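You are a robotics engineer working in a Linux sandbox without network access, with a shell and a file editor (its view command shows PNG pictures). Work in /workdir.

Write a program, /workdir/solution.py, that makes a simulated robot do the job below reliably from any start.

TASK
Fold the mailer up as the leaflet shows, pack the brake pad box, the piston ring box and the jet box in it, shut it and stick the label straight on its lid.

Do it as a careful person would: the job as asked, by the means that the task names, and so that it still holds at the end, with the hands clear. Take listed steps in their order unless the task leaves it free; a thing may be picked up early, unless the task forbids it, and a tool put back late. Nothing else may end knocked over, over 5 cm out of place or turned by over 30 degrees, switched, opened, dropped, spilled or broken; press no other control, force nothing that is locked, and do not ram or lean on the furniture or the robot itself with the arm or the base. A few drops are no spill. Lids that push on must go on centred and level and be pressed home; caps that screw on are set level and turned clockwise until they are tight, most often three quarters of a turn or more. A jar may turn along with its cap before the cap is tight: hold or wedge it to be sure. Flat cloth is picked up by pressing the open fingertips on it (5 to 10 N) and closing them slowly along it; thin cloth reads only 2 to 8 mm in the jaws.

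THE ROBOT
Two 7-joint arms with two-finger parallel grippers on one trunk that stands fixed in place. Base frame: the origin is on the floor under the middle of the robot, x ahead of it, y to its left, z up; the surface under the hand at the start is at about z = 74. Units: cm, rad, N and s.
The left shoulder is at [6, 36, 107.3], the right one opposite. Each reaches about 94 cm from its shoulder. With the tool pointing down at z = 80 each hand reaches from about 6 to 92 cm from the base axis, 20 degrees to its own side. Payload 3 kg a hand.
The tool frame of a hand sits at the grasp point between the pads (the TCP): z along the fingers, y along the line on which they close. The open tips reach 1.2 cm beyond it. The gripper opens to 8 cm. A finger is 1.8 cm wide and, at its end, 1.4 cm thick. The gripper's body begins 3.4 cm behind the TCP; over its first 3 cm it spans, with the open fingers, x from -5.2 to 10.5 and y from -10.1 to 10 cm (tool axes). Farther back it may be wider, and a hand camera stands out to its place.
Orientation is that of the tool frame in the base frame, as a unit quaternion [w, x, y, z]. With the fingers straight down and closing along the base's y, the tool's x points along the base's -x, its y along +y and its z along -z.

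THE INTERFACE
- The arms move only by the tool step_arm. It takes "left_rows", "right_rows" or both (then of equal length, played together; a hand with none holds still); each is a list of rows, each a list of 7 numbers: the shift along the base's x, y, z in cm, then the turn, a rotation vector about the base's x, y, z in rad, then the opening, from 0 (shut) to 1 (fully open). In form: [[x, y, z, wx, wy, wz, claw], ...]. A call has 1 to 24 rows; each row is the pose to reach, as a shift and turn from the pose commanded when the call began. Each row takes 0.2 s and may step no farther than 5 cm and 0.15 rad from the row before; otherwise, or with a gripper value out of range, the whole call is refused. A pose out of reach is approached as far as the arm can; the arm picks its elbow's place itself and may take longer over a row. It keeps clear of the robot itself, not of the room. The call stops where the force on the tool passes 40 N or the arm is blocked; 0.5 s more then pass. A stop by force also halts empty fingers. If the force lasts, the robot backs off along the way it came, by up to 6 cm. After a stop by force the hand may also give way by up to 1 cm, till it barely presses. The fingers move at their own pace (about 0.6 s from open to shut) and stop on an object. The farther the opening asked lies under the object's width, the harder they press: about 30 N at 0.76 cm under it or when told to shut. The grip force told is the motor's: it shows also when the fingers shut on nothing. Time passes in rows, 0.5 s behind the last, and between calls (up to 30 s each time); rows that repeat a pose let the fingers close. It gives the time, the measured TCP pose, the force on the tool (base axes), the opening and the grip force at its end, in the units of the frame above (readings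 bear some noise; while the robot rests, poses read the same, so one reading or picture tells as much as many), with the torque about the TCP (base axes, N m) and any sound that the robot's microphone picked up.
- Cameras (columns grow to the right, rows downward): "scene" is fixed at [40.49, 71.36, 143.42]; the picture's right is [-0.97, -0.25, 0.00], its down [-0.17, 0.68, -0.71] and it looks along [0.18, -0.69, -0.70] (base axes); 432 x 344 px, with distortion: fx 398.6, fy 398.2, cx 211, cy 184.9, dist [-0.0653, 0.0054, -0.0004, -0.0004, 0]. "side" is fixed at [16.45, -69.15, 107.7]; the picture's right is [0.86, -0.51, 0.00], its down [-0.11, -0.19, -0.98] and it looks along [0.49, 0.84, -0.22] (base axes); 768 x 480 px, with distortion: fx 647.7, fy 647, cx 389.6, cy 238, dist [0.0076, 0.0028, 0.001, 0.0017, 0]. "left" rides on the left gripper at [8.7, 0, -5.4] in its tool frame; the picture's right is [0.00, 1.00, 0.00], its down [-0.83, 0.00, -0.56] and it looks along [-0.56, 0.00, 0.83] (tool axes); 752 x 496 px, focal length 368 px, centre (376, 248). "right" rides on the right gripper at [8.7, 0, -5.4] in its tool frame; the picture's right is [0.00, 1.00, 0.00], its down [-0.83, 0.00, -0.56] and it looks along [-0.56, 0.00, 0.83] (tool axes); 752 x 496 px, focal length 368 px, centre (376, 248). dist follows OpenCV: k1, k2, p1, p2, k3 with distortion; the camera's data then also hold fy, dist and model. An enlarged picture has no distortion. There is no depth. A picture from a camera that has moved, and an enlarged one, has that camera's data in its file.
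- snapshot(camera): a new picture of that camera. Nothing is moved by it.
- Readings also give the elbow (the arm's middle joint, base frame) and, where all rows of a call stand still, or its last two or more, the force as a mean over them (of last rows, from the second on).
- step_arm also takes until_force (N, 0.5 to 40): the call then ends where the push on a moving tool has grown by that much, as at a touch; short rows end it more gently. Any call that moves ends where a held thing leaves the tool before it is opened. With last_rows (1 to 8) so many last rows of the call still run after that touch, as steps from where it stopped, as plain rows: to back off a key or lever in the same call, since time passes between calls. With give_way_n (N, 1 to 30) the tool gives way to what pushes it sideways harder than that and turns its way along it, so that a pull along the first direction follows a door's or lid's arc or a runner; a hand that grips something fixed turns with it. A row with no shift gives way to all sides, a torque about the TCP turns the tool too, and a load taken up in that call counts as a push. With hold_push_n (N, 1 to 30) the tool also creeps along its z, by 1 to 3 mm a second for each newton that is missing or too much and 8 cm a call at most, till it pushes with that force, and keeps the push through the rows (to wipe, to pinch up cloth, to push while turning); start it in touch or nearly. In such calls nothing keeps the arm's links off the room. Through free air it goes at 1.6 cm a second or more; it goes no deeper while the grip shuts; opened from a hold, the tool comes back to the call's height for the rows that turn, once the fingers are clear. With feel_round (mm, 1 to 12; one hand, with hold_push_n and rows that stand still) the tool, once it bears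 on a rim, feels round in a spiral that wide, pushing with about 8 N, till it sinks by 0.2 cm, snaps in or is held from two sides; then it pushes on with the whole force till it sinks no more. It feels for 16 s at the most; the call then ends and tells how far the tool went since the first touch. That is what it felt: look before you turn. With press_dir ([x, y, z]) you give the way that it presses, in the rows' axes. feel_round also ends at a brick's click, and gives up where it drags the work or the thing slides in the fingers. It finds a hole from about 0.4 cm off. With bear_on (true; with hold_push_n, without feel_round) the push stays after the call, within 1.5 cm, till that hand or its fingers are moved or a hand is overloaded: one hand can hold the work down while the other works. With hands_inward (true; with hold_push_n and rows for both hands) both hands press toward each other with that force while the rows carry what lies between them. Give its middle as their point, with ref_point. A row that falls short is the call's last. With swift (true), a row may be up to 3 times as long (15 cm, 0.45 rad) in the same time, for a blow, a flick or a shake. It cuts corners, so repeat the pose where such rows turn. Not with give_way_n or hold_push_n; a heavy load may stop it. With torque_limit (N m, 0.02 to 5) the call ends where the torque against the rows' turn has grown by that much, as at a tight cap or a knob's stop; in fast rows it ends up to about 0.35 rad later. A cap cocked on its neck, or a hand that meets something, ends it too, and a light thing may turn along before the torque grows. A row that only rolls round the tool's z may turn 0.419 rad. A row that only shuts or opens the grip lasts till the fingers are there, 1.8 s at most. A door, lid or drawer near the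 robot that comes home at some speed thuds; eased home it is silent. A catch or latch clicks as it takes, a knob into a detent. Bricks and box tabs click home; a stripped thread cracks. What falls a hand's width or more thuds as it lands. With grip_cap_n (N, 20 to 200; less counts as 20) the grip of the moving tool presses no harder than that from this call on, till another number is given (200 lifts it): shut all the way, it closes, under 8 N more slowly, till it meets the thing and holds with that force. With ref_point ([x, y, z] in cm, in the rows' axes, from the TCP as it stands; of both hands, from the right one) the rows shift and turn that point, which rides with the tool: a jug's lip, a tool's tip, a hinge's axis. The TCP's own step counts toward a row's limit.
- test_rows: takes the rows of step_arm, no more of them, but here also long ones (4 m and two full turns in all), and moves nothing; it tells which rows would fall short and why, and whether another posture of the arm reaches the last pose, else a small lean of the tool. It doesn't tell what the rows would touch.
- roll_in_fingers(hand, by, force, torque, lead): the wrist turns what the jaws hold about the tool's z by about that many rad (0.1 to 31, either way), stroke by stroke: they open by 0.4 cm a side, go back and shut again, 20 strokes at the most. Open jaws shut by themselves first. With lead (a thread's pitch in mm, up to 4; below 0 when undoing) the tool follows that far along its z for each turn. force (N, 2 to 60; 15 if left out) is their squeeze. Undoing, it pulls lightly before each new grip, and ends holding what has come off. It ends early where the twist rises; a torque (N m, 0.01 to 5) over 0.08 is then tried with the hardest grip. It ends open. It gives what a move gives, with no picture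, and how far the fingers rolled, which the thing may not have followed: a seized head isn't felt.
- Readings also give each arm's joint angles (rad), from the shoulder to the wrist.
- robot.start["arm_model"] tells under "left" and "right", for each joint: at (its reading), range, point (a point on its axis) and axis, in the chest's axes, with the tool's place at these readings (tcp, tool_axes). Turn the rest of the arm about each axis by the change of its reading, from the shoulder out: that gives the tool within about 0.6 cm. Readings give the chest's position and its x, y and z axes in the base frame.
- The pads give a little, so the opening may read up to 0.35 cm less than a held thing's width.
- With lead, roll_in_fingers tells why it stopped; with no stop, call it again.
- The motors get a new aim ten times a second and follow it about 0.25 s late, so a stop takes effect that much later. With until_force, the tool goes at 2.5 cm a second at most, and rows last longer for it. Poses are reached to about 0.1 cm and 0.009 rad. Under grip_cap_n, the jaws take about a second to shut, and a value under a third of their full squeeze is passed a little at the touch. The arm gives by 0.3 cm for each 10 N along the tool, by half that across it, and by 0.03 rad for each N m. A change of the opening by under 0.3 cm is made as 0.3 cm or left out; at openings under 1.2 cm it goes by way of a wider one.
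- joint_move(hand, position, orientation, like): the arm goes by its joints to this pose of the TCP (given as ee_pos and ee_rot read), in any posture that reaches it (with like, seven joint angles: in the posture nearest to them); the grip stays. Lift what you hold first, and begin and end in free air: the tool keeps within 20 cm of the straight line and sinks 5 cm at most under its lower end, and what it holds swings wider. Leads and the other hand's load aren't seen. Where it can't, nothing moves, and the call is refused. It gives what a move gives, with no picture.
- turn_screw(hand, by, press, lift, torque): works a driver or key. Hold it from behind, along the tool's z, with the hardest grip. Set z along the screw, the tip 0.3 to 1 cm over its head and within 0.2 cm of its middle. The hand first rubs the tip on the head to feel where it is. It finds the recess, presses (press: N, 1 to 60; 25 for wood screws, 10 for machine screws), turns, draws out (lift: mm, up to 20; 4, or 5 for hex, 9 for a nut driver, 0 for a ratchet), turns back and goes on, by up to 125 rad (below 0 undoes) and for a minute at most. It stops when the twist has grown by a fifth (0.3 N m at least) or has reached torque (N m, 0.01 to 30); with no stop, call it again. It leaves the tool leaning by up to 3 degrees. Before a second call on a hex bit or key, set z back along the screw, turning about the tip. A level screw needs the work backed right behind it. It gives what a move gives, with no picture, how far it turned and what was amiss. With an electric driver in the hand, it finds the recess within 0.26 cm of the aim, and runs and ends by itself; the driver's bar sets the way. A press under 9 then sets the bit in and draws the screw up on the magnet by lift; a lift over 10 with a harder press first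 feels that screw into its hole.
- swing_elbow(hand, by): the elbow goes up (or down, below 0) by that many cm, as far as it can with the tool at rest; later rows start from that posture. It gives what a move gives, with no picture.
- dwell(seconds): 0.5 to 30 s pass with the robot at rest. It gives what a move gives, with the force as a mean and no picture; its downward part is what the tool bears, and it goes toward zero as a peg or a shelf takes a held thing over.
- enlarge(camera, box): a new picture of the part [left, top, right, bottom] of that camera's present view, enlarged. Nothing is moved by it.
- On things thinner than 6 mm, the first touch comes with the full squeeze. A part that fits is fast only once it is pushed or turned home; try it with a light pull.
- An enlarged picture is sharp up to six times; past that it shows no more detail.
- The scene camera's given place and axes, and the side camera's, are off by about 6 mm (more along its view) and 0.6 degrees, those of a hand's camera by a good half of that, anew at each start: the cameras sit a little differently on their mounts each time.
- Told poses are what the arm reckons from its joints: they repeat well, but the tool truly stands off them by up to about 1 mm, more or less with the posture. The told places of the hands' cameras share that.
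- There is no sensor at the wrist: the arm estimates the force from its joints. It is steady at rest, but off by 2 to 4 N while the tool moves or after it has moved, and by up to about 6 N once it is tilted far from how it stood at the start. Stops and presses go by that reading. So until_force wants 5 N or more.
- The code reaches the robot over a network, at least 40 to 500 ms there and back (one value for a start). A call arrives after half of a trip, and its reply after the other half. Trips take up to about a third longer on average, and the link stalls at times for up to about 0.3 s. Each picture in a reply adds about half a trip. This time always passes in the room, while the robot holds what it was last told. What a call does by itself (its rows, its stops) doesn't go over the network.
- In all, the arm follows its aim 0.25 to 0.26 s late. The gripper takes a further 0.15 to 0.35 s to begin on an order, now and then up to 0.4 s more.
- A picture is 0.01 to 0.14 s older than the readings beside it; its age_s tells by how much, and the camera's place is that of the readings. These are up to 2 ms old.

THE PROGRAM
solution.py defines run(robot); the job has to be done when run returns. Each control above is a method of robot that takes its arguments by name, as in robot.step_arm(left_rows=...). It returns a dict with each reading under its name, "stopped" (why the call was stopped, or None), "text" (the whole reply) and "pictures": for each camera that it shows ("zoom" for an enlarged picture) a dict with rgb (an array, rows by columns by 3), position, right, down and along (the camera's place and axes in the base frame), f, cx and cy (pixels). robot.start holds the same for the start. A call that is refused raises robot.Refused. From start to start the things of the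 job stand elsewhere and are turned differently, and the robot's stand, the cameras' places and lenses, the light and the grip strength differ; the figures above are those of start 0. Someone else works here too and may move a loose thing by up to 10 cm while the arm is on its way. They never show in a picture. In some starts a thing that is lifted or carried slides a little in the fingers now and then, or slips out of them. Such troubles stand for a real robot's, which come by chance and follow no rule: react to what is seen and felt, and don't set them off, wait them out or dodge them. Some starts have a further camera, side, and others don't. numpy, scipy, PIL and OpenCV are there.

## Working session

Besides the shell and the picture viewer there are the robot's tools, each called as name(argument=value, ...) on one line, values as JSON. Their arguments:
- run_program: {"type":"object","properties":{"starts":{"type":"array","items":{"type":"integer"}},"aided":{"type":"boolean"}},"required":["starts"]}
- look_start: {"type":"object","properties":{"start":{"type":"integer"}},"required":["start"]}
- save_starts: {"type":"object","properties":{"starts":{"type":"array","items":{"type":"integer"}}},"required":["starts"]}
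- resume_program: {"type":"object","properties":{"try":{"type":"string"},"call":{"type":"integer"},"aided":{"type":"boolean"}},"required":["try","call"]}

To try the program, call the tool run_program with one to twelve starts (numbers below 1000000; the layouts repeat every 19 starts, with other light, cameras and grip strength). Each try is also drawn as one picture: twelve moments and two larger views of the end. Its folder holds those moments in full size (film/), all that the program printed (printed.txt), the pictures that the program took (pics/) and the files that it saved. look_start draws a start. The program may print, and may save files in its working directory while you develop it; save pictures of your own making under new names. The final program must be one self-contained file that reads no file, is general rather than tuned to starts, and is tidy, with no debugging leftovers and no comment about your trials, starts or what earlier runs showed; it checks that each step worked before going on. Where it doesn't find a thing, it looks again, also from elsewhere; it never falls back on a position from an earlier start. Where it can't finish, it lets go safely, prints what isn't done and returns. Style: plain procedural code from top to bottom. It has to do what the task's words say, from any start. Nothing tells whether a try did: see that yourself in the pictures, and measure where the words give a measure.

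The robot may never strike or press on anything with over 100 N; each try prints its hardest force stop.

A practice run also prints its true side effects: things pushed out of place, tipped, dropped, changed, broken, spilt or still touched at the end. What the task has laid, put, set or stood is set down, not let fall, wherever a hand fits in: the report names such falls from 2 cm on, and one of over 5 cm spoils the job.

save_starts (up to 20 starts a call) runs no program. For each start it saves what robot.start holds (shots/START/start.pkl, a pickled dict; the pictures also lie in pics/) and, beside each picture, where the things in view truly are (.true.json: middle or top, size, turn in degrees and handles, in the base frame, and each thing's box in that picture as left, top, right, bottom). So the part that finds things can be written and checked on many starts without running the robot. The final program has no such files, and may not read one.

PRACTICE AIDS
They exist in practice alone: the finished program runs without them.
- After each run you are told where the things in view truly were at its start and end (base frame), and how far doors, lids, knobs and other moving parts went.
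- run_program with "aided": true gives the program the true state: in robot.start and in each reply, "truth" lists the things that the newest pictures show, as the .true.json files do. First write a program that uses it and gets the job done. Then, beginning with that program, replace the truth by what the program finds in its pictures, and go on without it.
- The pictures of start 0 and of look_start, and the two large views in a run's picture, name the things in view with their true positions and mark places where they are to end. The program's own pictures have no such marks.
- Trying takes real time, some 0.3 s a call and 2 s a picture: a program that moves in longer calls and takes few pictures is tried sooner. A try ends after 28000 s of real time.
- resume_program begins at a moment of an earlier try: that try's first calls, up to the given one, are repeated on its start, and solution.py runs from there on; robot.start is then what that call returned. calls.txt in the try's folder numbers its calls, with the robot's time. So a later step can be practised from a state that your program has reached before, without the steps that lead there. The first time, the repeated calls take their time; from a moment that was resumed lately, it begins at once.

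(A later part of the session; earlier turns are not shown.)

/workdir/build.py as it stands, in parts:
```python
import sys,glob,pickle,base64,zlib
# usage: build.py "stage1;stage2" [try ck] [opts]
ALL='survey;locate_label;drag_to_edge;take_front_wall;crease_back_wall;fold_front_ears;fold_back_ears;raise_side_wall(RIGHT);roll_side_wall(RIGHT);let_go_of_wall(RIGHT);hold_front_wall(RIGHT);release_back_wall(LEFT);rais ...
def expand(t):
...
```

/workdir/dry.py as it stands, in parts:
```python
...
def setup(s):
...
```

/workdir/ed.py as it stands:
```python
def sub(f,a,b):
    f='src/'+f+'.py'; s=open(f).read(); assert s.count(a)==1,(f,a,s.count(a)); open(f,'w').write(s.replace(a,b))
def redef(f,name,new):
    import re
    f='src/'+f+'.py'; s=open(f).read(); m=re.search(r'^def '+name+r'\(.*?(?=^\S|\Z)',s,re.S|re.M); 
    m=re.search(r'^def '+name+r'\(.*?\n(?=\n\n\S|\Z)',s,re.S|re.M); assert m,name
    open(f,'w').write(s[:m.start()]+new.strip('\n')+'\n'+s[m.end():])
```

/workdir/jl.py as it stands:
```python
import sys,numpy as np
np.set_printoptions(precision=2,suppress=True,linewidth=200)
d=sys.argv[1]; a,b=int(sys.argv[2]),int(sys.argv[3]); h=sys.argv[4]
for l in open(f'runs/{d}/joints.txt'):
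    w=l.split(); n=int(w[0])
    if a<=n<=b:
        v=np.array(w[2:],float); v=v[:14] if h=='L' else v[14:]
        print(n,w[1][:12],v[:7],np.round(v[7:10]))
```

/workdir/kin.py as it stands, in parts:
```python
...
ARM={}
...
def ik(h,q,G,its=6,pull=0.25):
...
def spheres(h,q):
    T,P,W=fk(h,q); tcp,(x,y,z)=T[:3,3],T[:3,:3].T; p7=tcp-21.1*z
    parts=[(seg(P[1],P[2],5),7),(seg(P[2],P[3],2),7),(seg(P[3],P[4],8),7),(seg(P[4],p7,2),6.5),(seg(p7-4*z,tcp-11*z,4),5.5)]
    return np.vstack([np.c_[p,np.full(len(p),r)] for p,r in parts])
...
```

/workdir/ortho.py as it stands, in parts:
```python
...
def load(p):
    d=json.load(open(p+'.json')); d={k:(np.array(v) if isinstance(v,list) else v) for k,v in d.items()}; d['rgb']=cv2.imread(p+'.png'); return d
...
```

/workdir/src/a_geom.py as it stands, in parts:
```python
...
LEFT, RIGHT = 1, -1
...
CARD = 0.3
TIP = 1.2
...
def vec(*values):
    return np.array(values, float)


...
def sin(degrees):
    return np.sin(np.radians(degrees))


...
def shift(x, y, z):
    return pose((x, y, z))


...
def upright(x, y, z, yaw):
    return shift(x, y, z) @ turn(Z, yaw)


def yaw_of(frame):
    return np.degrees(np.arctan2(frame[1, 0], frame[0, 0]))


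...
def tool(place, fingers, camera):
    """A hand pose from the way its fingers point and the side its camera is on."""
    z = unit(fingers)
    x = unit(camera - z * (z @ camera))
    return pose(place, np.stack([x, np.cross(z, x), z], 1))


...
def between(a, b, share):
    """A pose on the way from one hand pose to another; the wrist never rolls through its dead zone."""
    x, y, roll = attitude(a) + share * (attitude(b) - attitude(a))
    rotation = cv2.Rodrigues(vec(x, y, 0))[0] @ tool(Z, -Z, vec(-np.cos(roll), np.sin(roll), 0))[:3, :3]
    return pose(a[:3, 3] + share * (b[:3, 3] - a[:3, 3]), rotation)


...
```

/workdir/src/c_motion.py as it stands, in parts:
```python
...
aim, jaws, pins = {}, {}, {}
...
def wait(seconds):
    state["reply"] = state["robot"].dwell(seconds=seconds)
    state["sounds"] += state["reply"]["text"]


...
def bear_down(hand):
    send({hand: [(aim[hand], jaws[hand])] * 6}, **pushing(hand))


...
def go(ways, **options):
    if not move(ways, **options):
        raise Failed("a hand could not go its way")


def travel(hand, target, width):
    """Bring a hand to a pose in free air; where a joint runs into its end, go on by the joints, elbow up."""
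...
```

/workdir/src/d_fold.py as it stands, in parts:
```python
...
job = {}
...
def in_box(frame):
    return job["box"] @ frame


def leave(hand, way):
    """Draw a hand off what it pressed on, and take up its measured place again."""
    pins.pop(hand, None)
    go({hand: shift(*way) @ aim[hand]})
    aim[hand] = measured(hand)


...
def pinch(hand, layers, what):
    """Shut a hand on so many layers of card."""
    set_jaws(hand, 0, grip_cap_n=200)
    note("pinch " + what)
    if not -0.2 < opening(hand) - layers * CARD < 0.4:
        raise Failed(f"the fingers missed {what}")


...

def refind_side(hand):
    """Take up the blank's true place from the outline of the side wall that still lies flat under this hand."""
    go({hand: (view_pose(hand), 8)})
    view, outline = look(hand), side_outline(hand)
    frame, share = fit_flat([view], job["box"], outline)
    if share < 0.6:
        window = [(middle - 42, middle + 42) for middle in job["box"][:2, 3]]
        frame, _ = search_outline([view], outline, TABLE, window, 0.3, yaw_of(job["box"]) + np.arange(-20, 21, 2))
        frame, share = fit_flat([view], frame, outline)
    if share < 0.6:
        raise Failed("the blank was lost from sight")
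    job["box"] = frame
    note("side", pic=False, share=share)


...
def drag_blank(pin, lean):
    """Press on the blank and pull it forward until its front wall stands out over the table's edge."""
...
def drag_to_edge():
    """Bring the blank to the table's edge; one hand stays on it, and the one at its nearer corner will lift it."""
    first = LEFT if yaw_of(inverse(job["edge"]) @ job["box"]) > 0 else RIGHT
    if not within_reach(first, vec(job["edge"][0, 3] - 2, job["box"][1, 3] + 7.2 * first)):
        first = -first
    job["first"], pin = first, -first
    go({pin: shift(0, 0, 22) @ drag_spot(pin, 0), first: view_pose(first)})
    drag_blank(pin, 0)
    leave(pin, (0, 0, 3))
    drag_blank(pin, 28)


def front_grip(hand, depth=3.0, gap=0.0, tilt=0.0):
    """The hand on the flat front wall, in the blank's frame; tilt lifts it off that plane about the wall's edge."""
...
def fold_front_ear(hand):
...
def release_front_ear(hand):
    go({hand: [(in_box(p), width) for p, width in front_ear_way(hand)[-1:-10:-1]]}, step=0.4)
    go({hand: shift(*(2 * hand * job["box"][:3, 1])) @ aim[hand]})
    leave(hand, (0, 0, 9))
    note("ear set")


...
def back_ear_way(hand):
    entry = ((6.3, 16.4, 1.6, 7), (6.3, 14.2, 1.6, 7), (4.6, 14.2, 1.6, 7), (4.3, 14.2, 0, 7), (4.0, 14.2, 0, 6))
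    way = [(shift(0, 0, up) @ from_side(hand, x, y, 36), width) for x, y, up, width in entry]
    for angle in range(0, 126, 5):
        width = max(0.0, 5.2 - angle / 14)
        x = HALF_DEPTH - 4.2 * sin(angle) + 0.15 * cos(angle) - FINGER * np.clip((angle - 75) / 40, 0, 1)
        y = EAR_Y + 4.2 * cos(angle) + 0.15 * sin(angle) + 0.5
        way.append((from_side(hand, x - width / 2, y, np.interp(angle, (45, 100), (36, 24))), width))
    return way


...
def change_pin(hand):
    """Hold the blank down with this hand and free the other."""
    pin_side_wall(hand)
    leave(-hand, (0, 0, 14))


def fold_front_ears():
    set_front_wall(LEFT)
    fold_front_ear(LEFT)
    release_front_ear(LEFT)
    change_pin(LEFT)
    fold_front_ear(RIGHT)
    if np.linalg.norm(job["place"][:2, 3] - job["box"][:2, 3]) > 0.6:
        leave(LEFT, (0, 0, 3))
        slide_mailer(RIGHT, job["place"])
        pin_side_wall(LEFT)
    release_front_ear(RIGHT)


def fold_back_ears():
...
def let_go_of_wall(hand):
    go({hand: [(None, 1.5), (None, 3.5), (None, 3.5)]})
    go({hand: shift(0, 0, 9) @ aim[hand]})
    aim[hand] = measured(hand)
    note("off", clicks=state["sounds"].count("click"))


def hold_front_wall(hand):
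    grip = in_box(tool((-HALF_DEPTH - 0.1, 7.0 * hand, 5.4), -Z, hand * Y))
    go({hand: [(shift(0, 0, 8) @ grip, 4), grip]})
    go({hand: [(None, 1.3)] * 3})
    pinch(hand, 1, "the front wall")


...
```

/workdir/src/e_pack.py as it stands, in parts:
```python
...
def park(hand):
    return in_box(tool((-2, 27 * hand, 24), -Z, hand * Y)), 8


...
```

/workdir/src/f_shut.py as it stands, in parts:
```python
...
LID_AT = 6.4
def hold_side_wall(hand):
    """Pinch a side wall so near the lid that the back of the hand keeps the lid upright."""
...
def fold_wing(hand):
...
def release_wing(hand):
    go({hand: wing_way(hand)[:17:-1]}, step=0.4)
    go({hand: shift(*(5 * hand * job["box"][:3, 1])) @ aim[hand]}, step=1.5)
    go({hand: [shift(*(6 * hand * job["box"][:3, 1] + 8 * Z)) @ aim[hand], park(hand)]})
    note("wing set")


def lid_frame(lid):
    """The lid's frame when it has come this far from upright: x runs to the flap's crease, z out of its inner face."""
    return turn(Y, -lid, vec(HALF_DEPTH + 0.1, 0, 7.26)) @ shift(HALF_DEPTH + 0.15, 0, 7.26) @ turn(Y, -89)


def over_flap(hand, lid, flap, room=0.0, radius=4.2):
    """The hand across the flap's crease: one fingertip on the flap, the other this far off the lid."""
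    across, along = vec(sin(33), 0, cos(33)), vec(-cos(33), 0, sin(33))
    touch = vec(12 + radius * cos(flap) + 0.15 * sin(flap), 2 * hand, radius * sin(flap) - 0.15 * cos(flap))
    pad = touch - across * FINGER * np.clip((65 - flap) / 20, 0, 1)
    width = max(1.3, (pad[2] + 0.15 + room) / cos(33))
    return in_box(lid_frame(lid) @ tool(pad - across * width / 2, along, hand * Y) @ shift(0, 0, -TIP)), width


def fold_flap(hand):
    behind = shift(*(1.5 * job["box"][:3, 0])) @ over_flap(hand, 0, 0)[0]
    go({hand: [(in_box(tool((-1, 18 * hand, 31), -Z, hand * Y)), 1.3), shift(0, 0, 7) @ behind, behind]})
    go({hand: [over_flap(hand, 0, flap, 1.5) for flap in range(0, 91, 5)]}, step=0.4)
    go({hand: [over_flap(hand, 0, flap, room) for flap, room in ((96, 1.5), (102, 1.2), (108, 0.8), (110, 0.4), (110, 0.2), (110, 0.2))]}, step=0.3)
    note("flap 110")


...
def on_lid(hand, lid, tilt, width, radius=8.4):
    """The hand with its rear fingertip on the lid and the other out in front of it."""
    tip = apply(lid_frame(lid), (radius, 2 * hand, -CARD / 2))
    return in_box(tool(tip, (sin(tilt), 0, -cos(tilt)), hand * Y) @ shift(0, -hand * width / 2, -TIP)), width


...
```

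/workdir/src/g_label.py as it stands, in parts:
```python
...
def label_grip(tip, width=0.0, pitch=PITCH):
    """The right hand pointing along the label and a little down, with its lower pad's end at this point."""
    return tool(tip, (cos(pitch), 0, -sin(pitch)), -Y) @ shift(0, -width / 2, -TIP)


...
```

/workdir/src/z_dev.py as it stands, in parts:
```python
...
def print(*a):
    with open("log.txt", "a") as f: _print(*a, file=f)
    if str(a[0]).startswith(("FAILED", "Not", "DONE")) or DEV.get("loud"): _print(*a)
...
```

resume_program(try="061_start9", call=153, aided=true)

```text
start 9: the program ran to its end; ended at 403 s after 29 calls; force stops 1, the hardest at 47 N; side effects: parcel left dust is still touched; parcel left back ear is still touched; parcel right inner is still touched; parcel left inner is still touched; parcel right dust is still touched; picture: runs/063_start9/film.png
truly, at the start (base frame, cm): mailer middle [36.4, 14.7, 74.1], turned -100.0 degrees; brake pad box middle [54.9, 31.3, 74.9], turned -80.0 degrees; mailer inside top [36.8, 14.7, 74.3], turned -100.0 degrees; piston ring box middle [70.5, 35.0, 74.8], turned 149.0 degrees; jet box middle [69.9, 25.4, 74.8], turned 162.0 degrees; label middle [53.0, -18.5, 81.5], turned -111.0 degrees; label feeder middle [56.7, -20.0, 77.7], turned -111.0 degrees; mailer left inner wall middle [40.1, 35.5, 74.1], turned to 0.0 degrees (shut 90.0, open 0.0); mailer leaflet middle [82.4, 7.5, 88.5], turned -91.0 degrees; mailer left wall top middle [39.4, 31.8, 74.1], turned to 0.0 degrees (shut 90.0, open 0.0); mailer right lid wing middle [53.4, 0.2, 74.1], turned to 0.0 degrees (shut 90.0, open 0.0); mailer left outer wall middle [38.8, 27.9, 74.1], turned to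 0.0 degrees (shut 90.0, open 0.0); mailer left back ear middle [48.0, 25.1, 74.1], turned to 0.0 degrees (shut 90.0, open 0.0); mailer tuck flap middle [64.4, 9.8, 74.1], turned to -0.0 degrees (shut 90.0, open 0.0); mailer right back ear middle [43.7, 1.0, 74.1], turned to 0.0 degrees (shut 90.0, open 0.0); mailer left front ear middle [29.1, 28.5, 74.1], turned to -0.0 degrees (shut 90.0, open 0.0)
truly, at the end (base frame, cm): mailer middle [29.4, 12.9, 74.7], turned -87.0 degrees; brake pad box middle [54.9, 31.3, 74.9], turned -80.0 degrees; mailer inside top [29.8, 13.0, 74.9], turned -87.0 degrees; piston ring box middle [70.5, 35.0, 74.8], turned 149.0 degrees; jet box middle [69.9, 25.4, 74.8], turned 162.0 degrees; label middle [53.0, -18.5, 81.5], turned -111.0 degrees; mailer left back ear middle [35.0, 25.3, 78.8], turned to -1.2 degrees (shut 90.0, open 0.0); mailer right wall top middle [30.4, -4.3, 74.2], turned to 0.2 degrees (shut 90.0, open 0.0); mailer right inner wall middle [30.6, -8.1, 74.1], turned to 0.7 degrees (shut 90.0, open 0.0); mailer right outer wall middle [30.2, -0.4, 74.2], turned to 1.9 degrees (shut 90.0, open 0.0); mailer left outer wall middle [28.7, 26.3, 75.1], turned to -5.1 degrees (shut 90.0, open 0.0); mailer left wall top middle [28.5, 30.2, 74.9], turned to -0.9 degrees (shut 90.0, open 0.0); mailer left inner wall middle [28.3, 34.0, 74.7], turned to -0.5 degrees (shut 90.0, open 0.0); mailer right back ear middle [33.3, 3.9, 77.7], turned to 97.4 degrees (shut 90.0, open 0.0); mailer left front ear middle [25.3, 21.5, 78.8], turned to 100.5 degrees (shut 90.0, open 0.0); mailer left lid wing middle [35.9, 24.0, 88.3], turned to -8.9 degrees (shut 90.0, open 0.0)
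truly, parts that move: mailer left inner wall turns from 90 (shut) to 0 (open) degrees: 0 at the start, -0.5 to 0.4 on the way, -0.5 at the end; mailer left wall top turns from 90 (shut) to 0 (open) degrees: 0 at the start, -0.9 to 0.1 on the way, -0.9 at the end; mailer right lid wing turns from 90 (shut) to 0 (open) degrees: 0 at the start, 0 to 0.1 on the way, 0.1 at the end; mailer left outer wall turns from 90 (shut) to 0 (open) degrees: 0 at the start, -5.1 to 0.6 on the way, -5.1 at the end; mailer left back ear turns from 90 (shut) to 0 (open) degrees: 0 at the start, -1.2 to 39.6 on the way, -1.2 at the end; mailer tuck flap turns from 90 (shut) to 0 (open) degrees: -0 at the start, -0 to 0.1 on the way, 0.1 at the end; mailer right back ear turns from 90 (shut) to 0 (open) degrees: 0 at the start, 0 to 172 on the way, 97.4 at the end; mailer left front ear turns from 90 (shut) to 0 (open) degrees: -0 at the start, -41.9 to 172 on the way, 100.5 at the end
before l j[-1.83, -0.5, 2.31, 2.83, 1.67, 0.36, -2.72] e[ 17  18 132] f[-1  1 20] r j[0.41, -0.06, 0.44, 2.67, 0.06, 0.52, -0.78] e[ 10 -31 139] f[ 0 -2  0]
[168] e-5: Lfe=101 Rbe=98 M=[-0.4  0.6  0.1  2.   0. ] | L[ 0 -1  0] 5.98 R[-5 -7 23] 6.93
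[170] e10: Lbe=9 Lfe=101 Rbe=98 M=[-0.4  0.6  0.1  2.   0. ] | L[2 0 0] 4.51 R[-4 -6 20] 6.93
[172] e25: Lbe=22 Lfe=101 Rbe=98 M=[-0.4  0.6  0.1  2.   0. ] | L[ 2  2 -1] 3.46 R[-5 -7 20] 6.93
[174] e40: Lbe=40 Lfe=101 Rbe=98 M=[-0.5  0.6  0.1  2.   0. ] | L[1 2 0] 2.37 R[-5 -7 21] 6.93
[176] e55: Lbe=39 Lfe=101 Lo=-3 Rbe=98 Rfe=103 Ro=2 M=[-0.4  0.4  0.4  2.   2. ] | L[ 3 14  1] 1.49 R[ -3 -10  23] 6.95
  #177 stopped in row 3 (right hand): the force on the tool passed its limit  stops so far: 1, the hardest at 47 N 
[180] e70: Lfe=100 Lw=-7 Lo=-4 Rbe=97 Ro=2 M=[-3.1 -1.3  0.5  2.   2. ] | L[ 1 16 -1] 0.36 R[-2 -8 23] 6.99
FAILED in x_ear(LEFT) a hand could not go its way [1494, 563]
[182] failed: Lfe=100 Lw=-9 Lo=-5 Rbe=97 Ro=2 M=[-3.4 -1.7  0.7  3.   3. ] | L[ 3 27 -3] 0.27 R[ -4 -19  24] 7.01
```

```bash
cd /workdir && python3 - <<'E'
from ed import *
redef('f_shut','hold_side_wall','''def hold_flap(hand):
    """Pinch the tuck flap from above, near the wing that the other hand is going to fold."""
    grip = in_box(tool((LID_AT, -4 * hand, 21.7 + TIP), -Z, hand * Y))
    go({hand: [park(hand), shift(0, 0, 12) @ park(hand)[0], (shift(0, 0, 7) @ grip, 6)]})
    go({hand: grip}, step=1.0)
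    go({hand: [(None, 1.3)] * 3})
    pinch(hand, 1, "the tuck flap")


def let_go_of_flap(hand):
    go({hand: [(None, 1.5), (None, 5), (None, 5), shift(0, 0, 8) @ aim[hand]]}, step=1.5)
''')
sub('f_shut','''def lid_frame(lid):''','''def fold_wings():
    """Fold both wings in; the right hand stays on its wing and keeps the lid upright."""
    hold_flap(RIGHT)
    fold_wing(LEFT)
    wait(8)
    release_wing(LEFT)
    let_go_of_flap(RIGHT)
    go({RIGHT: [shift(0, 0, 12) @ park(RIGHT)[0], park(RIGHT)]})
    hold_flap(LEFT)
    fold_wing(RIGHT)
    let_go_of_flap(LEFT)


def lid_frame(lid):''')
sub('f_shut','''0.15 * sin(flap), 2 * hand,''','''0.15 * sin(flap), -2 * hand,''')
sub('f_shut','''(radius, 2 * hand, -CARD / 2)''','''(radius, -2 * hand, -CARD / 2)''')
sub('f_shut','''[(in_box(tool((-1, 18 * hand, 31), -Z, hand * Y)), 1.3), shift(0, 0, 7) @ behind, behind]''','''[(shift(0, 0, 7) @ behind, 1.3), behind]''')
sub('d_fold','width = max(0.0, 5.2 - angle / 14)','width = np.interp(angle, (0, 60, 85, 105), (5.2, 3.5, 3.0, 0))')
sub('d_fold','''    drag_blank(pin, 28)
''','''    drag_blank(pin, 28)
    pins[pin] = 28
    bear_down(pin)
''')
sub('d_fold','''    change_pin(LEFT)
    fold_front_ear(RIGHT)''','''    change_pin(LEFT)
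    fold_front_ear(RIGHT)''')
sub('d_fold','''    leave(-hand, (0, 0, 14))
''','''    leave(-hand, (0, 0, 14))
    refind_side(-hand)
''')
sub('d_fold','''    release_front_ear(RIGHT)
''','''    release_front_ear(RIGHT)
    refind_side(RIGHT)
''')
sub('d_fold','''    refind_side(hand)
    if pin == LEFT:
        change_pin(RIGHT)
''','''    refind_side(hand)
    if pin == LEFT:
        change_pin(RIGHT)
''')
sub('d_fold','''    go({hand: [(shift(0, 0, 8) @ grip, 4), grip]})
''','''    travel(hand, shift(0, 0, 8) @ grip, 6)
    go({hand: shift(0, 0, 3.5) @ grip})
    go({hand: grip}, step=0.6)
''')
s=open('build.py').read()
s=s.replace("hold_side_wall(RIGHT);fold_wing(LEFT);let_go_of_wall(RIGHT) ;fold_wing(RIGHT);release_wing(LEFT);","fold_wings;")
open('build.py','w').write(s)
E
python3 build.py "fold_wings.." 061_start3 pack "{'cam':'side','loud':True}"
```

```text
resume 061_start3 call 342
```

resume_program(try="061_start3", call=342, aided=true)

```text
start 3: the program ran to its end; ended at 841 s after 79 calls; force stops 0; side effects: parcel label is still touched; picture: runs/064_start3/film.png
truly, at the start (base frame, cm): mailer middle [48.6, -11.9, 74.1], turned -72.0 degrees; brake pad box middle [54.6, 18.9, 74.9], turned -107.0 degrees; mailer inside top [49.0, -11.7, 74.3], turned -72.0 degrees; piston ring box middle [74.1, 15.2, 74.8], turned 80.0 degrees; jet box middle [64.2, 17.4, 74.8], turned 9.0 degrees; label middle [60.6, -40.9, 81.5], turned -61.0 degrees; mailer right outer wall middle [52.8, -24.6, 74.1], turned to 0.0 degrees (shut 90.0, open 0.0); mailer right wall top middle [54.1, -28.3, 74.2], turned to -0.0 degrees (shut 90.0, open 0.0); mailer right front ear middle [43.4, -26.5, 74.1], turned to -0.0 degrees (shut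 90.0, open 0.0); mailer right inner wall middle [55.3, -31.9, 74.1], turned to -0.0 degrees (shut 90.0, open 0.0); mailer left inner wall middle [42.0, 8.2, 74.1], turned to 0.0 degrees (shut 90.0, open 0.0); mailer right back ear middle [61.6, -20.5, 74.2], turned to 0.0 degrees (shut 90.0, open 0.0); mailer left wall top middle [43.2, 4.5, 74.1], turned to 0.0 degrees (shut 90.0, open 0.0); label feeder middle [64.2, -38.9, 77.7], turned -61.0 degrees; mailer front wall middle [39.4, -14.9, 74.1], turned to 0.0 degrees (shut 90.0, open 0.0); mailer left back ear middle [53.8, 2.8, 74.2], turned to 0.0 degrees (shut 90.0, open 0.0)
truly, at the end (base frame, cm): mailer middle [43.6, -11.6, 74.1], turned -90.0 degrees; brake pad box middle [43.6, -7.6, 75.2], turned -91.0 degrees; mailer inside top [44.0, -11.6, 74.3], turned -90.0 degrees; piston ring box middle [46.3, -14.8, 75.1], turned 89.0 degrees; jet box middle [41.3, -14.5, 75.1], turned -2.0 degrees; label middle [58.6, -36.3, 91.9], turned -65.0 degrees; label feeder middle [64.2, -38.9, 77.7], turned -61.0 degrees; mailer left wall top middle [43.6, -2.1, 81.3], turned to 89.0 degrees (shut 90.0, open 0.0); mailer right wall top middle [43.5, -21.1, 81.3], turned to 89.2 degrees (shut 90.0, open 0.0); mailer right back ear middle [46.9, -21.1, 77.5], turned to 89.6 degrees (shut 90.0, open 0.0); washed float bowl middle [58.0, -55.5, 75.8], turned -90.0 degrees; mailer right outer wall middle [43.5, -21.5, 77.7], turned to 89.6 degrees (shut 90.0, open 0.0); mailer left outer wall middle [43.6, -1.8, 77.7], turned to 89.6 degrees (shut 90.0, open 0.0); mailer right inner wall middle [43.5, -20.7, 77.8], turned to 90.2 degrees (shut 90.0, open 0.0); mailer right lid wing middle [43.7, -19.7, 78.4], turned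 to 103.0 degrees (shut 90.0, open 0.0); mailer left front ear middle [40.2, -2.1, 77.6], turned to 90.0 degrees (shut 90.0, open 0.0)
truly, parts that move: mailer right outer wall turns from 90 (shut) to 0 (open) degrees: 0 at the start, -0.3 to 90.5 on the way, 89.6 at the end; mailer right wall top turns from 90 (shut) to 0 (open) degrees: -0 at the start, -0.3 to 89.4 on the way, 89.2 at the end; mailer right front ear turns from 90 (shut) to 0 (open) degrees: -0 at the start, -27.8 to 172 on the way, 89.6 at the end; mailer right inner wall turns from 90 (shut) to 0 (open) degrees: -0 at the start, -0 to 108.4 on the way, 90.2 at the end; mailer left inner wall turns from 90 (shut) to 0 (open) degrees: 0 at the start, 0 to 107 on the way, 90.4 at the end; mailer right back ear turns from 90 (shut) to 0 (open) degrees: 0 at the start, 0 to 172 on the way, 89.6 at the end; mailer left wall top turns from 90 (shut) to 0 (open) degrees: 0 at the start, -0.3 to 98.9 on the way, 89 at the end; mailer front wall turns from 90 (shut) to 0 (open) degrees: 0 at the start, -35.7 to 147.8 on the way, 89.4 at the end
[348] pinch the tuck flap: B=89 Li=90 Lt=89 Rt=89 M=[-0.1  0.   0.  -0.5  0. ] | L[0 1 2] 8.00 R[0 1 0] 0.29
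[357] pinch a wing: B=90 Li=90 Lw=172 Lt=89 M=[ 0.3 -0.1  0.1  0.5  0. ] | L[-1  0  0] 0.58 R[-1 -1 -1] 0.29
[363] wing set: B=90 Li=90 Lw=103 Lt=89 Rt=89 M=[ 0.4 -0.   0.1 -0.5  0. ] | L[ 0  0 -2] 7.97 R[ 0 -1  0] 0.29
[370] pinch the tuck flap: B=90 Lw=103 Lt=89 Ri=90 Rt=89 M=[ 0.4 -0.   0.   0.5  0. ] | L[1 1 0] 0.29 R[ 0  2 -2] 8.00
[379] pinch a wing: B=90 Lw=103 Ri=90 Rw=172 Rt=89 M=[ 0.4 -0.   0.  -0.5  0. ] | L[0 1 0] 0.29 R[-2 -2 -1] 0.61
[385] flap 110: B=90 Lw=103 Ri=90 Rw=172 Rt=89 flap=104 M=[ 0.5  0.1  0.  -1.5  0. ] | L[0 2 6] 5.18 R[-2 -3  0] 0.58
[390] wing set: B=90 Lw=103 Lt=89 Ri=90 Rw=103 Rt=89 flap=105 M=[ 0.6  0.1  0.  -1.5  0. ] | L[-1  2  3] 5.18 R[ 1  0 -2] 7.97
  #391 stopped in row 15 (left hand): the held thing left the tool; the comma 
[393] lid 58: B=91 Lw=103 lid=58 Ri=90 Rw=103 Rt=89 flap=113 M=[ 0.4  0.1  0.  -0.5  0. ] | L[-2 -1  4] 4.48 R[ 0  1 -2] 7.97
[395] lid 66: B=91 Lw=103 lid=66 Ri=90 Rw=103 Rt=89 flap=112 M=[ 0.6  0.1  0.  -0.5  0. ] | L[-1 -3  2] 4.45 R[ 0  1 -2] 7.97
[399] lid down: F=89 Lw=103 lid=92 Ri=90 Rw=103 Rt=89 flap=88 M=[ 0.  -0.1  0.  -1.5  0. ] | L[-2  3  9] 6.14 R[ 0  1 -1] 7.97 z=6.75
[403] lid free: F=89 Lw=103 Lt=89 lid=92 Ri=90 Rw=103 Rt=89 flap=88 M=[ 0.  -0.1  0.  -1.5  0. ] | L[-1  0 -2] 6.21 R[ 0  1 -1] 7.97
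[412] label: Li=90 Lw=103 Lt=89 M=[-0.1  0.   0.   0.4  0. ] | L[-1  2 -1] 8.00 R[ 1  1 -1] 7.97 xy=[ 60.7 -41. ] yaw=29.07 share=1.0
  #420  right hand out of reach, approached as far as the arm can: row 3 (row 3: joint 6 at its end (1 is at the shoulder); short by 2.0 cm and 0.035 rad)
FAILED in lay_label a hand could not go its way [1449, 563]
[421] failed: Lt=89 Ri=90 Rw=103 Rt=89 M=[-0.1  0.   0.   0.4  0. ] | L[-1  1  0] 8.00 R[-1  0  1] 0.03
```

```bash
cd /workdir && python3 jl.py 064_start3 405 421 R; ls runs | grep "^04[6-9]\|^050"; python3 jl.py 049_start0 330 420 R | awk '{k=$3$4$5$6$7; if(k!=p)print; p=k}' | tail -22
```

```text
405 go [ 0.37 -0.47 -0.47  2.76 -0.29  0.83 -1.45] [ 42. -38.  98.]
407 go [ 0.37 -0.47 -0.47  2.76 -0.29  0.83 -1.45] [ 42. -38.  98.]
408 go [ 0.21 -0.19 -0.22  2.1  -0.04  1.24  0.01] [ 56. -38. 114.]
410 go [ 0.18  0.01 -0.31  2.27  0.    0.87 -0.65] [ 57. -43. 100.]
413 go [ 1.43 -1.14 -1.99  2.7  -0.17 -0.38 -2.92] [ 55. -44.  87.]
414 go [ 1.51 -1.25 -2.08  2.63 -0.16 -0.43 -3.03] [ 56. -44.  83.]
415 go [ 1.61 -1.27 -2.08  2.57 -0.13 -0.46 -3.  ] [ 58. -42.  82.]
416 go [ 1.6  -1.21 -2.03  2.59 -0.11 -0.45 -2.96] [ 59. -42.  85.]
417 go [ 1.59 -1.25 -2.07  2.59 -0.15 -0.45 -2.99] [ 58. -43.  83.]
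418 go [ 1.58 -1.16 -1.99  2.61 -0.1  -0.43 -2.92] [ 59. -42.  87.]
419 go [ 1.47 -0.99 -1.8   2.67 -0.05 -0.34 -2.78] [ 59. -42.  94.]
420 go [ 1.57 -0.9  -1.78  2.79  0.02 -0.57 -2.67] [ 56. -38.  94.]
046_start0
047_start0
048_start0
049_start0
049_start3
049_start7
049_start9
050_start7Traceback (most recent call last):
  File "/workdir/jl.py", line 4, in <module>
    for l in open(f'runs/{d}/joints.txt'):
             ~~~~^^^^^^^^^^^^^^^^^^^^^^^^
FileNotFoundError: [Errno 2] No such file or directory: 'runs/049_start0/joints.txt'
```

```bash
cd /workdir && sed -n 1,60p dry.py; python3 -c "
import pickle; L=pickle.load(open('lay.pkl','rb')); print(type(L), L[0] if isinstance(L,(list,dict)) else '')" | cut -c1-900
```

```text
# dry run of the whole program on kinematics only: python3 dry.py layouts [from..to] [margin]
import sys,glob,pickle
from kin import *
exec(''.join(open(f).read() for f in sorted(glob.glob('src/[a-w]_*.py'))))
np.set_printoptions(precision=1,suppress=True,linewidth=170)
LAY=pickle.load(open('lay.pkl','rb')); Q={}; REC={}; W={}
ALL=eval(open('build.py').read().split('ALL=')[1].split('\n')[0])
def note(*a,**k): pass
def tab(*a,**k): pass
def raise_elbow(h): pass
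def wait(s): pass
def measured(h): return aim[h]
def opening(h): return jaws[h]
def force(h): return vec(0,0,0)
def pinch(h,n,what): jaws[h]=0
def look(h): return None
def holds(n): return True
def rec(k,v,line):
    r=REC.setdefault(W['stage'],{})
    if k not in r or v<r[k][0]: r[k]=(v,line)
def move(ways,step=4.0,spin=0.13,slack=1.2,carrying=False,**o):
    rows=plan_rows(ways,max(step,3),0.13); f=sys._getframe(1)
    while f.f_code.co_name in ('go','leave','set_jaws','press_down'): f=f.f_back
    line=f.f_code.co_name[:12]+':%d'%f.f_lineno
    for i in range(len(next(iter(rows.values())))):
        for h in rows:
            G,w=rows[h][i]
            if np.abs(G-aim[h]).max()>1e-6:
                Q[h],e=ik(h,Q[h],G,its=2); lo,hi=ARM[h]['rng'].T; m=np.minimum(Q[h]-lo,hi-Q[h]); n='LR'[h<0]
                rec(n+'err',-e,line); rec(n+'j%d'%(m.argmin()+1),m.min(),line); rec(n+'plat',platform_gap(h,Q[h]),line); rec(n+'table',table_gap(h,Q[h],job['edge'][0,3]),line)
            aim[h],jaws[h]=G,w
        rec('arms',arm_gap(Q),line)
    state['sounds']+='click'
    if o.get('until_force')==18: aim[h]=shift(0,0,0)@aim[h]
    return not (o.get('until_force',99)<6)
def fit_flat(v,frame,*a): return frame,1.0
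def refind_blank(h): return 0
def find_mailer(v,frame,r): return frame,1.0
def find_label(v,level,win,*a,**k): return (W['label'] if level>81.3 and not W.get('taken') else label_place()),1.0
def leaflet_points(v): return W['leaf']
def find_block(v,name,size,level,wanted=None):
    if level>74.2: return (job['box'],0) if name in W['packed'] else None
    return W['B'][name],0.0
_place=place_carton
def place_carton(name,*a): _place(name,*a); W['packed'].add(name)
_take=take_label
def take_label(*a): r=_take(*a); W['taken']=True; return r
def setup(s):
    d=LAY[s]; e=min((25.6,30.7,35.6,40.6),key=lambda k:abs(k-d['edge'])); T=d['T']; job.clear(); REC.clear(); W.clear(); state['sounds']=''
    job.update(box=d['M'].copy(),edge=shift(e,d['M'][1,3],74))
    W.update(label=upright(*T['label']['centre'],T['label']['yaw']+90),packed=set(),B={n:upright(*T[n]['centre'][:2],74,T[n]['yaw']+(90 if 'brake' in n else 0)) for n in CARTONS},
        leaf=np.array([(e+50.3+.25*z,y,74+z) for y in np.arange(-15,25.,2)+d['M'][1,3] for z in range(1,30,2)]))
    S=pickle.load(open(f'shots/{s}/start.pkl','rb'))
    for h in (1,-1):
        Q[h]=np.array(S[NAME[h]+'_joint angles']); aim[h]=fk(h,Q[h])[0]; jaws[h]=8
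    W['stage']='survey'; go({hand: tool((44, 24 * hand, TABLE + 30), -Z, hand * Y) for hand in (LEFT, RIGHT)})
LIM=dict(err=-0.15,plat=1.6,table=1.0,arms=3.0)
def report(s):
    out=[]
    for st,r in REC.items():
<class 'dict'> {'T': {'mailer': {'name': 'mailer', 'centre': [49.4, 1.0, 74.1], 'size': [19.6, 12.3, 0.3], 'yaw': -87.0, 'tilt': 0, 'foot_top_z': [74.0, 74.3], 'box': [0, 0, 153, 143]}, 'brake pad box': {'name': 'brake pad box', 'centre': [58.8, 34.4, 74.9], 'size': [5.0, 7.8, 1.8], 'yaw': -2.0, 'tilt': 0, 'foot_top_z': [74.0, 75.8], 'box': [337, 145, 411, 196]}, 'mailer inside': {'name': 'mailer inside', 'top': [49.8, 1.0, 74.3], 'size': [15.2, 9.6], 'yaw': -87.0}, 'piston ring box': {'name': 'piston ring box', 'centre': [67.0, 32.9, 74.8], 'size': [5.2, 5.2, 1.6], 'yaw': -112.0, 'tilt': 0, 'foot_top_z': [74.0, 75.6], 'box': [334, 206, 389, 259]}, 'jet box': {'name': 'jet box', 'centre': [69.6, 21.7, 74.8], 'size': [4.2, 6.6, 1.7], 'yaw': -85.0, 'tilt': 0, 'foot_top_z': [74.0, 75.7], 'box': [248, 224, 296, 276]}, 'label': {'name': 'label', 'centre': [71.1, -24.0, 81.5], 'size': [6.0, 8.
         4.94000000e+01],
       [ 5.23359562e-02,  9.98629535e-01,  0.00000000e+00,
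         1.00000000e+00],
       [ 0.00000000e+00,  0.00000000e+00,  1.00000000e+00,
         7.40000000e+01],
       [ 0.00000000e+00,  0.00000000e+00,  0.00000000e+00,
         1.00000000e+00]])}
```

```bash
cd /workdir && cat > t_lab.py <<'E'
import sys; sys.argv=['x','[]']
exec(open('dry.py').read().split("if __name__")[0])
rng=np.random.default_rng(0); lo,hi=ARM[-1]['rng'].T
def sols(G,n=40):
    out=[]
    for _ in range(n):
        q=lo+(hi-lo)*rng.uniform(.15,.85,7); q,e=ik(-1,q,G,its=25)
        if e<0.05:
            s=spheres(-1,q); m=np.minimum(q-lo,hi-q)
            out.append((m.min(),(s[7:,2]-74-s[7:,3]).min(),q))
    return out
def best(G):
    S=sols(G); r={}
    for m,t,q in S:
        k='R' if abs(q[4])<1.3 else 'P' if q[4]>0 else 'N'
        if t>1 and (k not in r or m>r[k][0]): r[k]=(m,t,q)
    return ' '.join('%s%.2f'%(k,r[k][0]) if k in r else k+' -- ' for k in 'RPN')
for s in range(19):
    setup(s); L=W['label']
    print(s,np.round(L[:2,3]),round(yaw_of(L)),*[best(L@label_grip(vec(-1.5-4.25,0,-1.3),4,p)) +' |' for p in (30,45)])
for x,y in ((33,15),(33,0),(40,0),(45,0),(45,10),(50,0),(50,10)):
    print(x,y,*[best(shift(x,y-2,81.15)@label_grip(vec(-6.7,0,z),2,p))+' |' for p in (30,45) for z in (1.6,10)])
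E
timeout 550 python3 t_lab.py
```

```text
0 [ 71. -24.] -17 R0.09 P0.23 N0.62 | R0.25 P0.54 N0.87 |
1 [ 64. -39.] 1 R --  P --  N --  | R --  P0.25 N0.33 |
2 [ 64. -30.] 6 R --  P --  N --  | R --  P0.31 N0.32 |
3 [ 61. -41.] 29 R0.15 P0.20 N0.30 | R0.21 P0.18 N0.56 |
4 [ 64. -22.] -2 R --  P0.04 N0.22 | R --  P0.44 N0.42 |
5 [ 73. -38.] 0 R --  P --  N --  | R --  P0.45 N0.45 |
6 [ 60. -23.] -30 R0.46 P0.32 N0.65 | R0.44 P0.58 N0.67 |
7 [ 73. -25.] -9 R --  P0.16 N0.35 | R0.14 P0.39 N0.66 |
8 [ 68. -33.] -31 R0.22 P0.33 N0.80 | R0.32 P0.29 N0.88 |
9 [ 53. -18.] -21 R0.33 P0.38 N0.50 | R0.33 P0.28 N0.57 |
10 [ 58. -30.] -10 R --  P0.01 N0.21 | R --  P0.35 N0.41 |
11 [ 54. -21.] 15 R --  P --  N --  | R --  P0.22 N0.22 |
12 [ 60. -26.] -25 R0.19 P0.30 N0.61 | R0.25 P0.58 N0.67 |
13 [ 59. -31.] 15 R --  P0.01 N --  | R --  P0.30 N0.30 |
14 [ 74. -33.] -18 R --  P0.18 N0.41 | R0.17 P0.62 N0.72 |
15 [ 60. -26.] 14 R --  P --  N --  | R --  P0.29 N0.29 |
16 [ 56. -38.] 20 R --  P0.38 N0.10 | R --  P0.37 N0.40 |
17 [ 59. -26.] -18 R --  P0.18 N0.53 | R0.08 P0.35 N0.61 |
18 [ 52. -29.] -22 R0.02 P0.22 N0.37 | R0.04 P0.45 N0.39 |
33 15 R0.77 P --  N0.79 | R0.72 P --  N0.73 | R0.75 P --  N0.77 | R0.72 P --  N0.74 |
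33 0 R0.30 P0.06 N0.35 | R0.21 P0.05 N0.27 | R0.29 P0.32 N0.33 | R0.26 P0.08 N0.27 |
40 0 R0.28 P0.30 N0.41 | R0.28 P0.29 N0.33 | R0.36 P0.29 N0.43 | R0.24 P0.34 N0.34 |
45 0 R0.35 P0.44 N0.49 | R0.38 P0.40 N0.40 | R0.38 P0.54 N0.54 | R0.33 P0.41 N0.43 |
45 10 R0.68 P0.13 N0.74 | R0.60 P --  N0.67 | R0.72 P0.26 N0.75 | R0.57 P0.12 N0.69 |
50 0 R0.29 P0.25 N0.61 | R0.37 P0.39 N0.53 | R0.34 P0.63 N0.62 | R0.46 P0.46 N0.53 |
50 10 R0.61 P0.18 N0.82 | R0.67 P0.13 N0.75 | R0.60 P0.41 N0.83 | R0.74 P0.27 N0.77 |
```

```bash
cd /workdir && python3 - <<'E'
s=open('t_lab.py').read().split('for s in range(19):')[0]
exec(s)
np.set_printoptions(precision=2,suppress=True,linewidth=170)
like=np.array([0.0,0.3,0.0,2.3,-2.3,0.7,0.9])
for s in range(19):
    setup(s); L=W['label']; e=job['edge'][0,3]
    B=upright(max(e+7.33,46),max(job['box'][1,3],L[1,3]+30,-2),74,0)
    def at(x,z,w,p=45): return L@label_grip(vec(x-4.25,0,z),w,p)
    def lay(x,z,w=0,p=45): return B@shift(.1,-2,7.15)@label_grip(vec(x+1.5-4.25,0,z),w,p)
    S=[x for x in sols(at(-3,14,4),60) if x[2][4]<-1.3]
    m,t,q=max(S,key=lambda x:x[0]); q0=q.copy()
    way=[at(-3,14,4),at(-2,1.5,4),at(-1.5,-1.9,4),at(1.5,-1.9,4),at(2.7,12,0),lay(1.2,13),lay(.1,1.6),lay(-4,1.6,2),lay(-4,10,2)]
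    r=[]
    for a,b in zip(way,way[1:]):
        mm,tt,ee=9,99,0
        for k in range(1,9):
            q,err=ik(-1,q,between(a,b,k/8),its=2); sp=spheres(-1,q); mm=min(mm,np.minimum(q-lo,hi-q).min()); tt=min(tt,(sp[7:,2]-74-sp[7:,3]).min()); ee=max(ee,err)
        r.append('%.2f%s'%(mm,'!' if ee>.1 else ''))
    print(s,round(yaw_of(L)),q0,' '.join(r),q)
E
```

```text
0 -17 [-0.29  0.19  0.53  2.24 -1.57  0.43  0.32] 0.81 0.84 0.84 0.90 0.65 0.67 0.66 0.59 [ 0.97  0.09  0.01  2.44 -1.44  0.63  0.65]
1 1 [ 1.46 -0.33 -1.68  2.4  -2.27  0.08  0.29] 0.39 0.32 0.27 0.29 0.34 0.32 0.31 0.33 [ 2.38 -0.91 -1.47  2.67 -1.93  1.36  0.55]
2 6 [-1.61  0.33  1.56  2.45 -2.18  0.16  0.28] 0.31 0.21 0.22 0.27 0.49 0.54 0.53 0.46 [ 0.76 -0.01  0.13  2.58 -1.55  0.58  0.69]
3 29 [ 1.15 -1.18 -1.65  2.57 -1.46  0.42 -1.51] 0.31 0.23 0.23 0.25 0.29 0.32 0.31 0.33 [ 2.38 -0.91 -1.47  2.67 -1.93  1.36  0.55]
4 -2 [-0.49 -0.    0.67  2.43 -1.92  0.16  0.51] 0.48 0.40 0.40 0.45 0.63 0.73 0.72 0.66 [ 1.    0.14  0.01  2.38 -1.4   0.65  0.63]
5 0 [-1.45  0.79  1.37  2.25 -1.95  0.45 -0.26] 0.47 0.34 0.34 0.40 0.48 0.49 0.48 0.40 [ 0.72 -0.06  0.12  2.63 -1.6   0.55  0.71]
6 -30 [ 1.79 -0.3  -1.32  2.5  -1.51  0.89  0.53] 0.53 0.63 0.69 0.61 0.58 0.69 0.68 0.61 [ 1.    0.11 -0.02  2.42 -1.43  0.64  0.64]
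7 -9 [-0.37  0.24  0.53  2.19 -1.69  0.3   0.25] 0.73 0.65 0.65 0.74 0.68 0.69 0.68 0.61 [ 0.92  0.11  0.01  2.42 -1.47  0.61  0.64]
8 -31 [-0.29  0.09  0.45  2.33 -1.47  0.5   0.39] 0.71 0.82 0.87 0.82 0.48 0.49 0.48 0.40 [ 0.8  -0.06  0.04  2.63 -1.6   0.55  0.71]
9 -21 [ 1.77 -0.55 -1.14  2.66 -1.61  1.07  0.54] 0.38 0.49 0.54 0.46 0.49 0.90 0.89 0.83 [ 1.14  0.27 -0.06  2.2  -1.28  0.69  0.56]
10 -10 [-0.55 -0.2   0.6   2.58 -2.08  0.08  0.74] 0.38 0.31 0.31 0.34 0.46 0.53 0.52 0.44 [ 0.83 -0.03  0.05  2.59 -1.56  0.57  0.7 ]
11 15 [ 0.76 -0.26 -0.6   2.63 -2.47  0.07  0.74] 0.00 0.19 0.20 0.29 0.08 0.03 0.02 0.03 [ 2.81 -1.4  -1.54  2.4  -2.13  1.83  0.44]
12 -25 [ 1.25 -0.16 -0.92  2.55 -1.54  0.61  0.47] 0.50 0.63 0.67 0.61 0.54 0.62 0.61 0.54 [ 0.94  0.06  0.01  2.49 -1.48  0.61  0.66]
13 15 [ 1.27 -0.47 -1.44  2.56 -2.3   0.08  0.12] 0.30 0.26 0.27 0.33 0.33 0.27 0.27 0.29 [ 2.43 -0.96 -1.49  2.64 -1.94  1.41  0.55]
14 -18 [-0.29  0.22  0.33  2.19 -1.63  0.29  0.26] 0.78 0.70 0.70 0.79 0.48 0.49 0.48 0.40 [ 0.8  -0.06  0.04  2.63 -1.6   0.55  0.71]
15 14 [ 1.41 -0.33 -1.41  2.5  -2.34  0.09  0.37] 0.31 0.26 0.27 0.35 0.18 0.09 0.09 0.10 [ 2.73 -1.36 -1.54  2.47 -2.11  1.8   0.45]
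16 20 [ 1.13 -0.52 -1.57  2.54 -2.3  -0.12 -0.18] 0.42 0.37 0.26 0.29 0.25 0.31 0.31 0.33 [ 2.38 -0.9  -1.47  2.67 -1.92  1.35  0.56]
17 -18 [-0.26 -0.18  0.48  2.62 -1.59  0.31  0.48] 0.44 0.54 0.59 0.56 0.51 0.62 0.61 0.54 [ 0.92  0.05  0.02  2.5  -1.48  0.61  0.67]
18 -22 [-1.   -0.75  1.23  2.56 -2.38 -0.28  1.64] 0.34 0.34 0.28 0.32 0.06 0.10 0.19 0.08 [-0.85 -1.11  1.55  2.3  -2.01 -0.5   1.66]
```

```bash
cd /workdir && python3 - <<'E'
s=open('t_lab.py').read().split('for s in range(19):')[0]
exec(s)
np.set_printoptions(precision=2,suppress=True,linewidth=170)
for s in range(19):
    setup(s); L=W['label']; e=job['edge'][0,3]; out=[]
    B=upright(max(e+7.33,46),max(job['box'][1,3],L[1,3]+30,-2),74,0)
    for p in (55,60,65,70):
        def at(x,z,w,p=p): return L@label_grip(vec(x-4.25,0,z),w,p)
        def lay(x,z,w=0,p=30): return B@shift(.1,-2,7.15)@label_grip(vec(x+1.5-4.25,0,z),w,p)
        way=[L@tool((-4,0,18),-Z,-X),at(-1,6,6),at(-.5,-2.2,6),at(2.1,1.2,0),at(4,12,0),lay(1.2,13,0,p),lay(1.2,6),lay(.1,1.6),lay(-4,1.6,2),lay(-4,10,2)]
        q=np.array([.2,0,0,2.3,0,.9,0]); q,_=ik(-1,q,way[0],its=10); r=[]; q6=9; sw=0
        for a,b in zip(way,way[1:]):
            mm,ee=9,0
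            for k in range(1,7):
                q,err=ik(-1,q,between(a,b,k/6),its=2); mm=min(mm,np.minimum(q-lo,hi-q).min()); ee=max(ee,err)
            r.append(-1 if ee>.1 else mm)
        out.append('%.2f %.2f %.2f'%(min(r[:4]),r[4],min(r[5:])))
    print(s,round(yaw_of(L)),' | '.join(out))
E
```

```text
0 -17 0.65 0.66 0.57 | 0.65 0.66 0.57 | 0.72 0.67 0.57 | 0.80 0.69 0.57
1 1 0.11 0.40 0.08 | 0.25 0.43 0.37 | 0.39 0.41 0.37 | 0.53 0.43 0.37
2 6 0.10 0.40 0.25 | 0.24 0.49 0.43 | 0.38 0.49 0.43 | 0.52 0.51 0.43
3 29 0.00 0.09 0.18 | 0.00 0.29 0.22 | 0.22 0.32 0.37 | 0.58 0.37 0.37
4 -2 0.58 0.64 0.64 | 0.47 0.63 0.64 | 0.48 0.64 0.64 | 0.60 0.66 0.64
5 0 0.28 0.35 0.20 | 0.41 0.48 0.37 | 0.55 0.47 0.37 | 0.69 0.49 0.37
6 -30 0.60 0.60 0.59 | 0.61 0.60 0.59 | 0.62 0.61 0.59 | 0.63 0.62 0.59
7 -9 0.41 0.68 0.59 | 0.55 0.69 0.59 | 0.67 0.70 0.59 | 0.78 0.72 0.59
8 -31 0.79 0.48 0.37 | 0.74 0.48 0.37 | 0.75 0.49 0.37 | 0.80 0.50 0.37
9 -21 0.44 0.52 0.82 | 0.44 0.52 0.82 | 0.45 0.53 0.82 | 0.46 0.54 0.82
10 -10 0.41 0.46 0.41 | 0.43 0.44 0.41 | 0.44 0.43 0.41 | 0.46 0.45 0.41
11 15 0.25 0.50 0.66 | 0.28 0.41 0.66 | 0.22 0.39 0.66 | 0.33 0.42 0.66
12 -25 0.57 0.55 0.52 | 0.58 0.55 0.52 | 0.59 0.56 0.52 | 0.61 0.58 0.52
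13 15 0.00 0.02 0.05 | 0.00 0.36 0.40 | 0.24 0.37 0.40 | 0.44 0.41 0.40
14 -18 0.44 0.49 0.37 | 0.57 0.48 0.37 | 0.68 0.49 0.37 | 0.79 0.50 0.37
15 14 0.04 0.40 0.30 | 0.19 0.46 0.59 | 0.33 0.48 0.59 | 0.47 0.52 0.59
16 20 0.00 0.38 0.06 | 0.00 0.23 0.23 | 0.05 0.27 0.37 | 0.41 0.32 0.37
17 -18 0.49 0.52 0.51 | 0.50 0.51 0.51 | 0.51 0.52 0.51 | 0.53 0.53 0.51
18 -22 0.28 0.36 0.45 | 0.29 0.35 0.45 | 0.30 0.34 0.45 | 0.31 0.36 0.45
```

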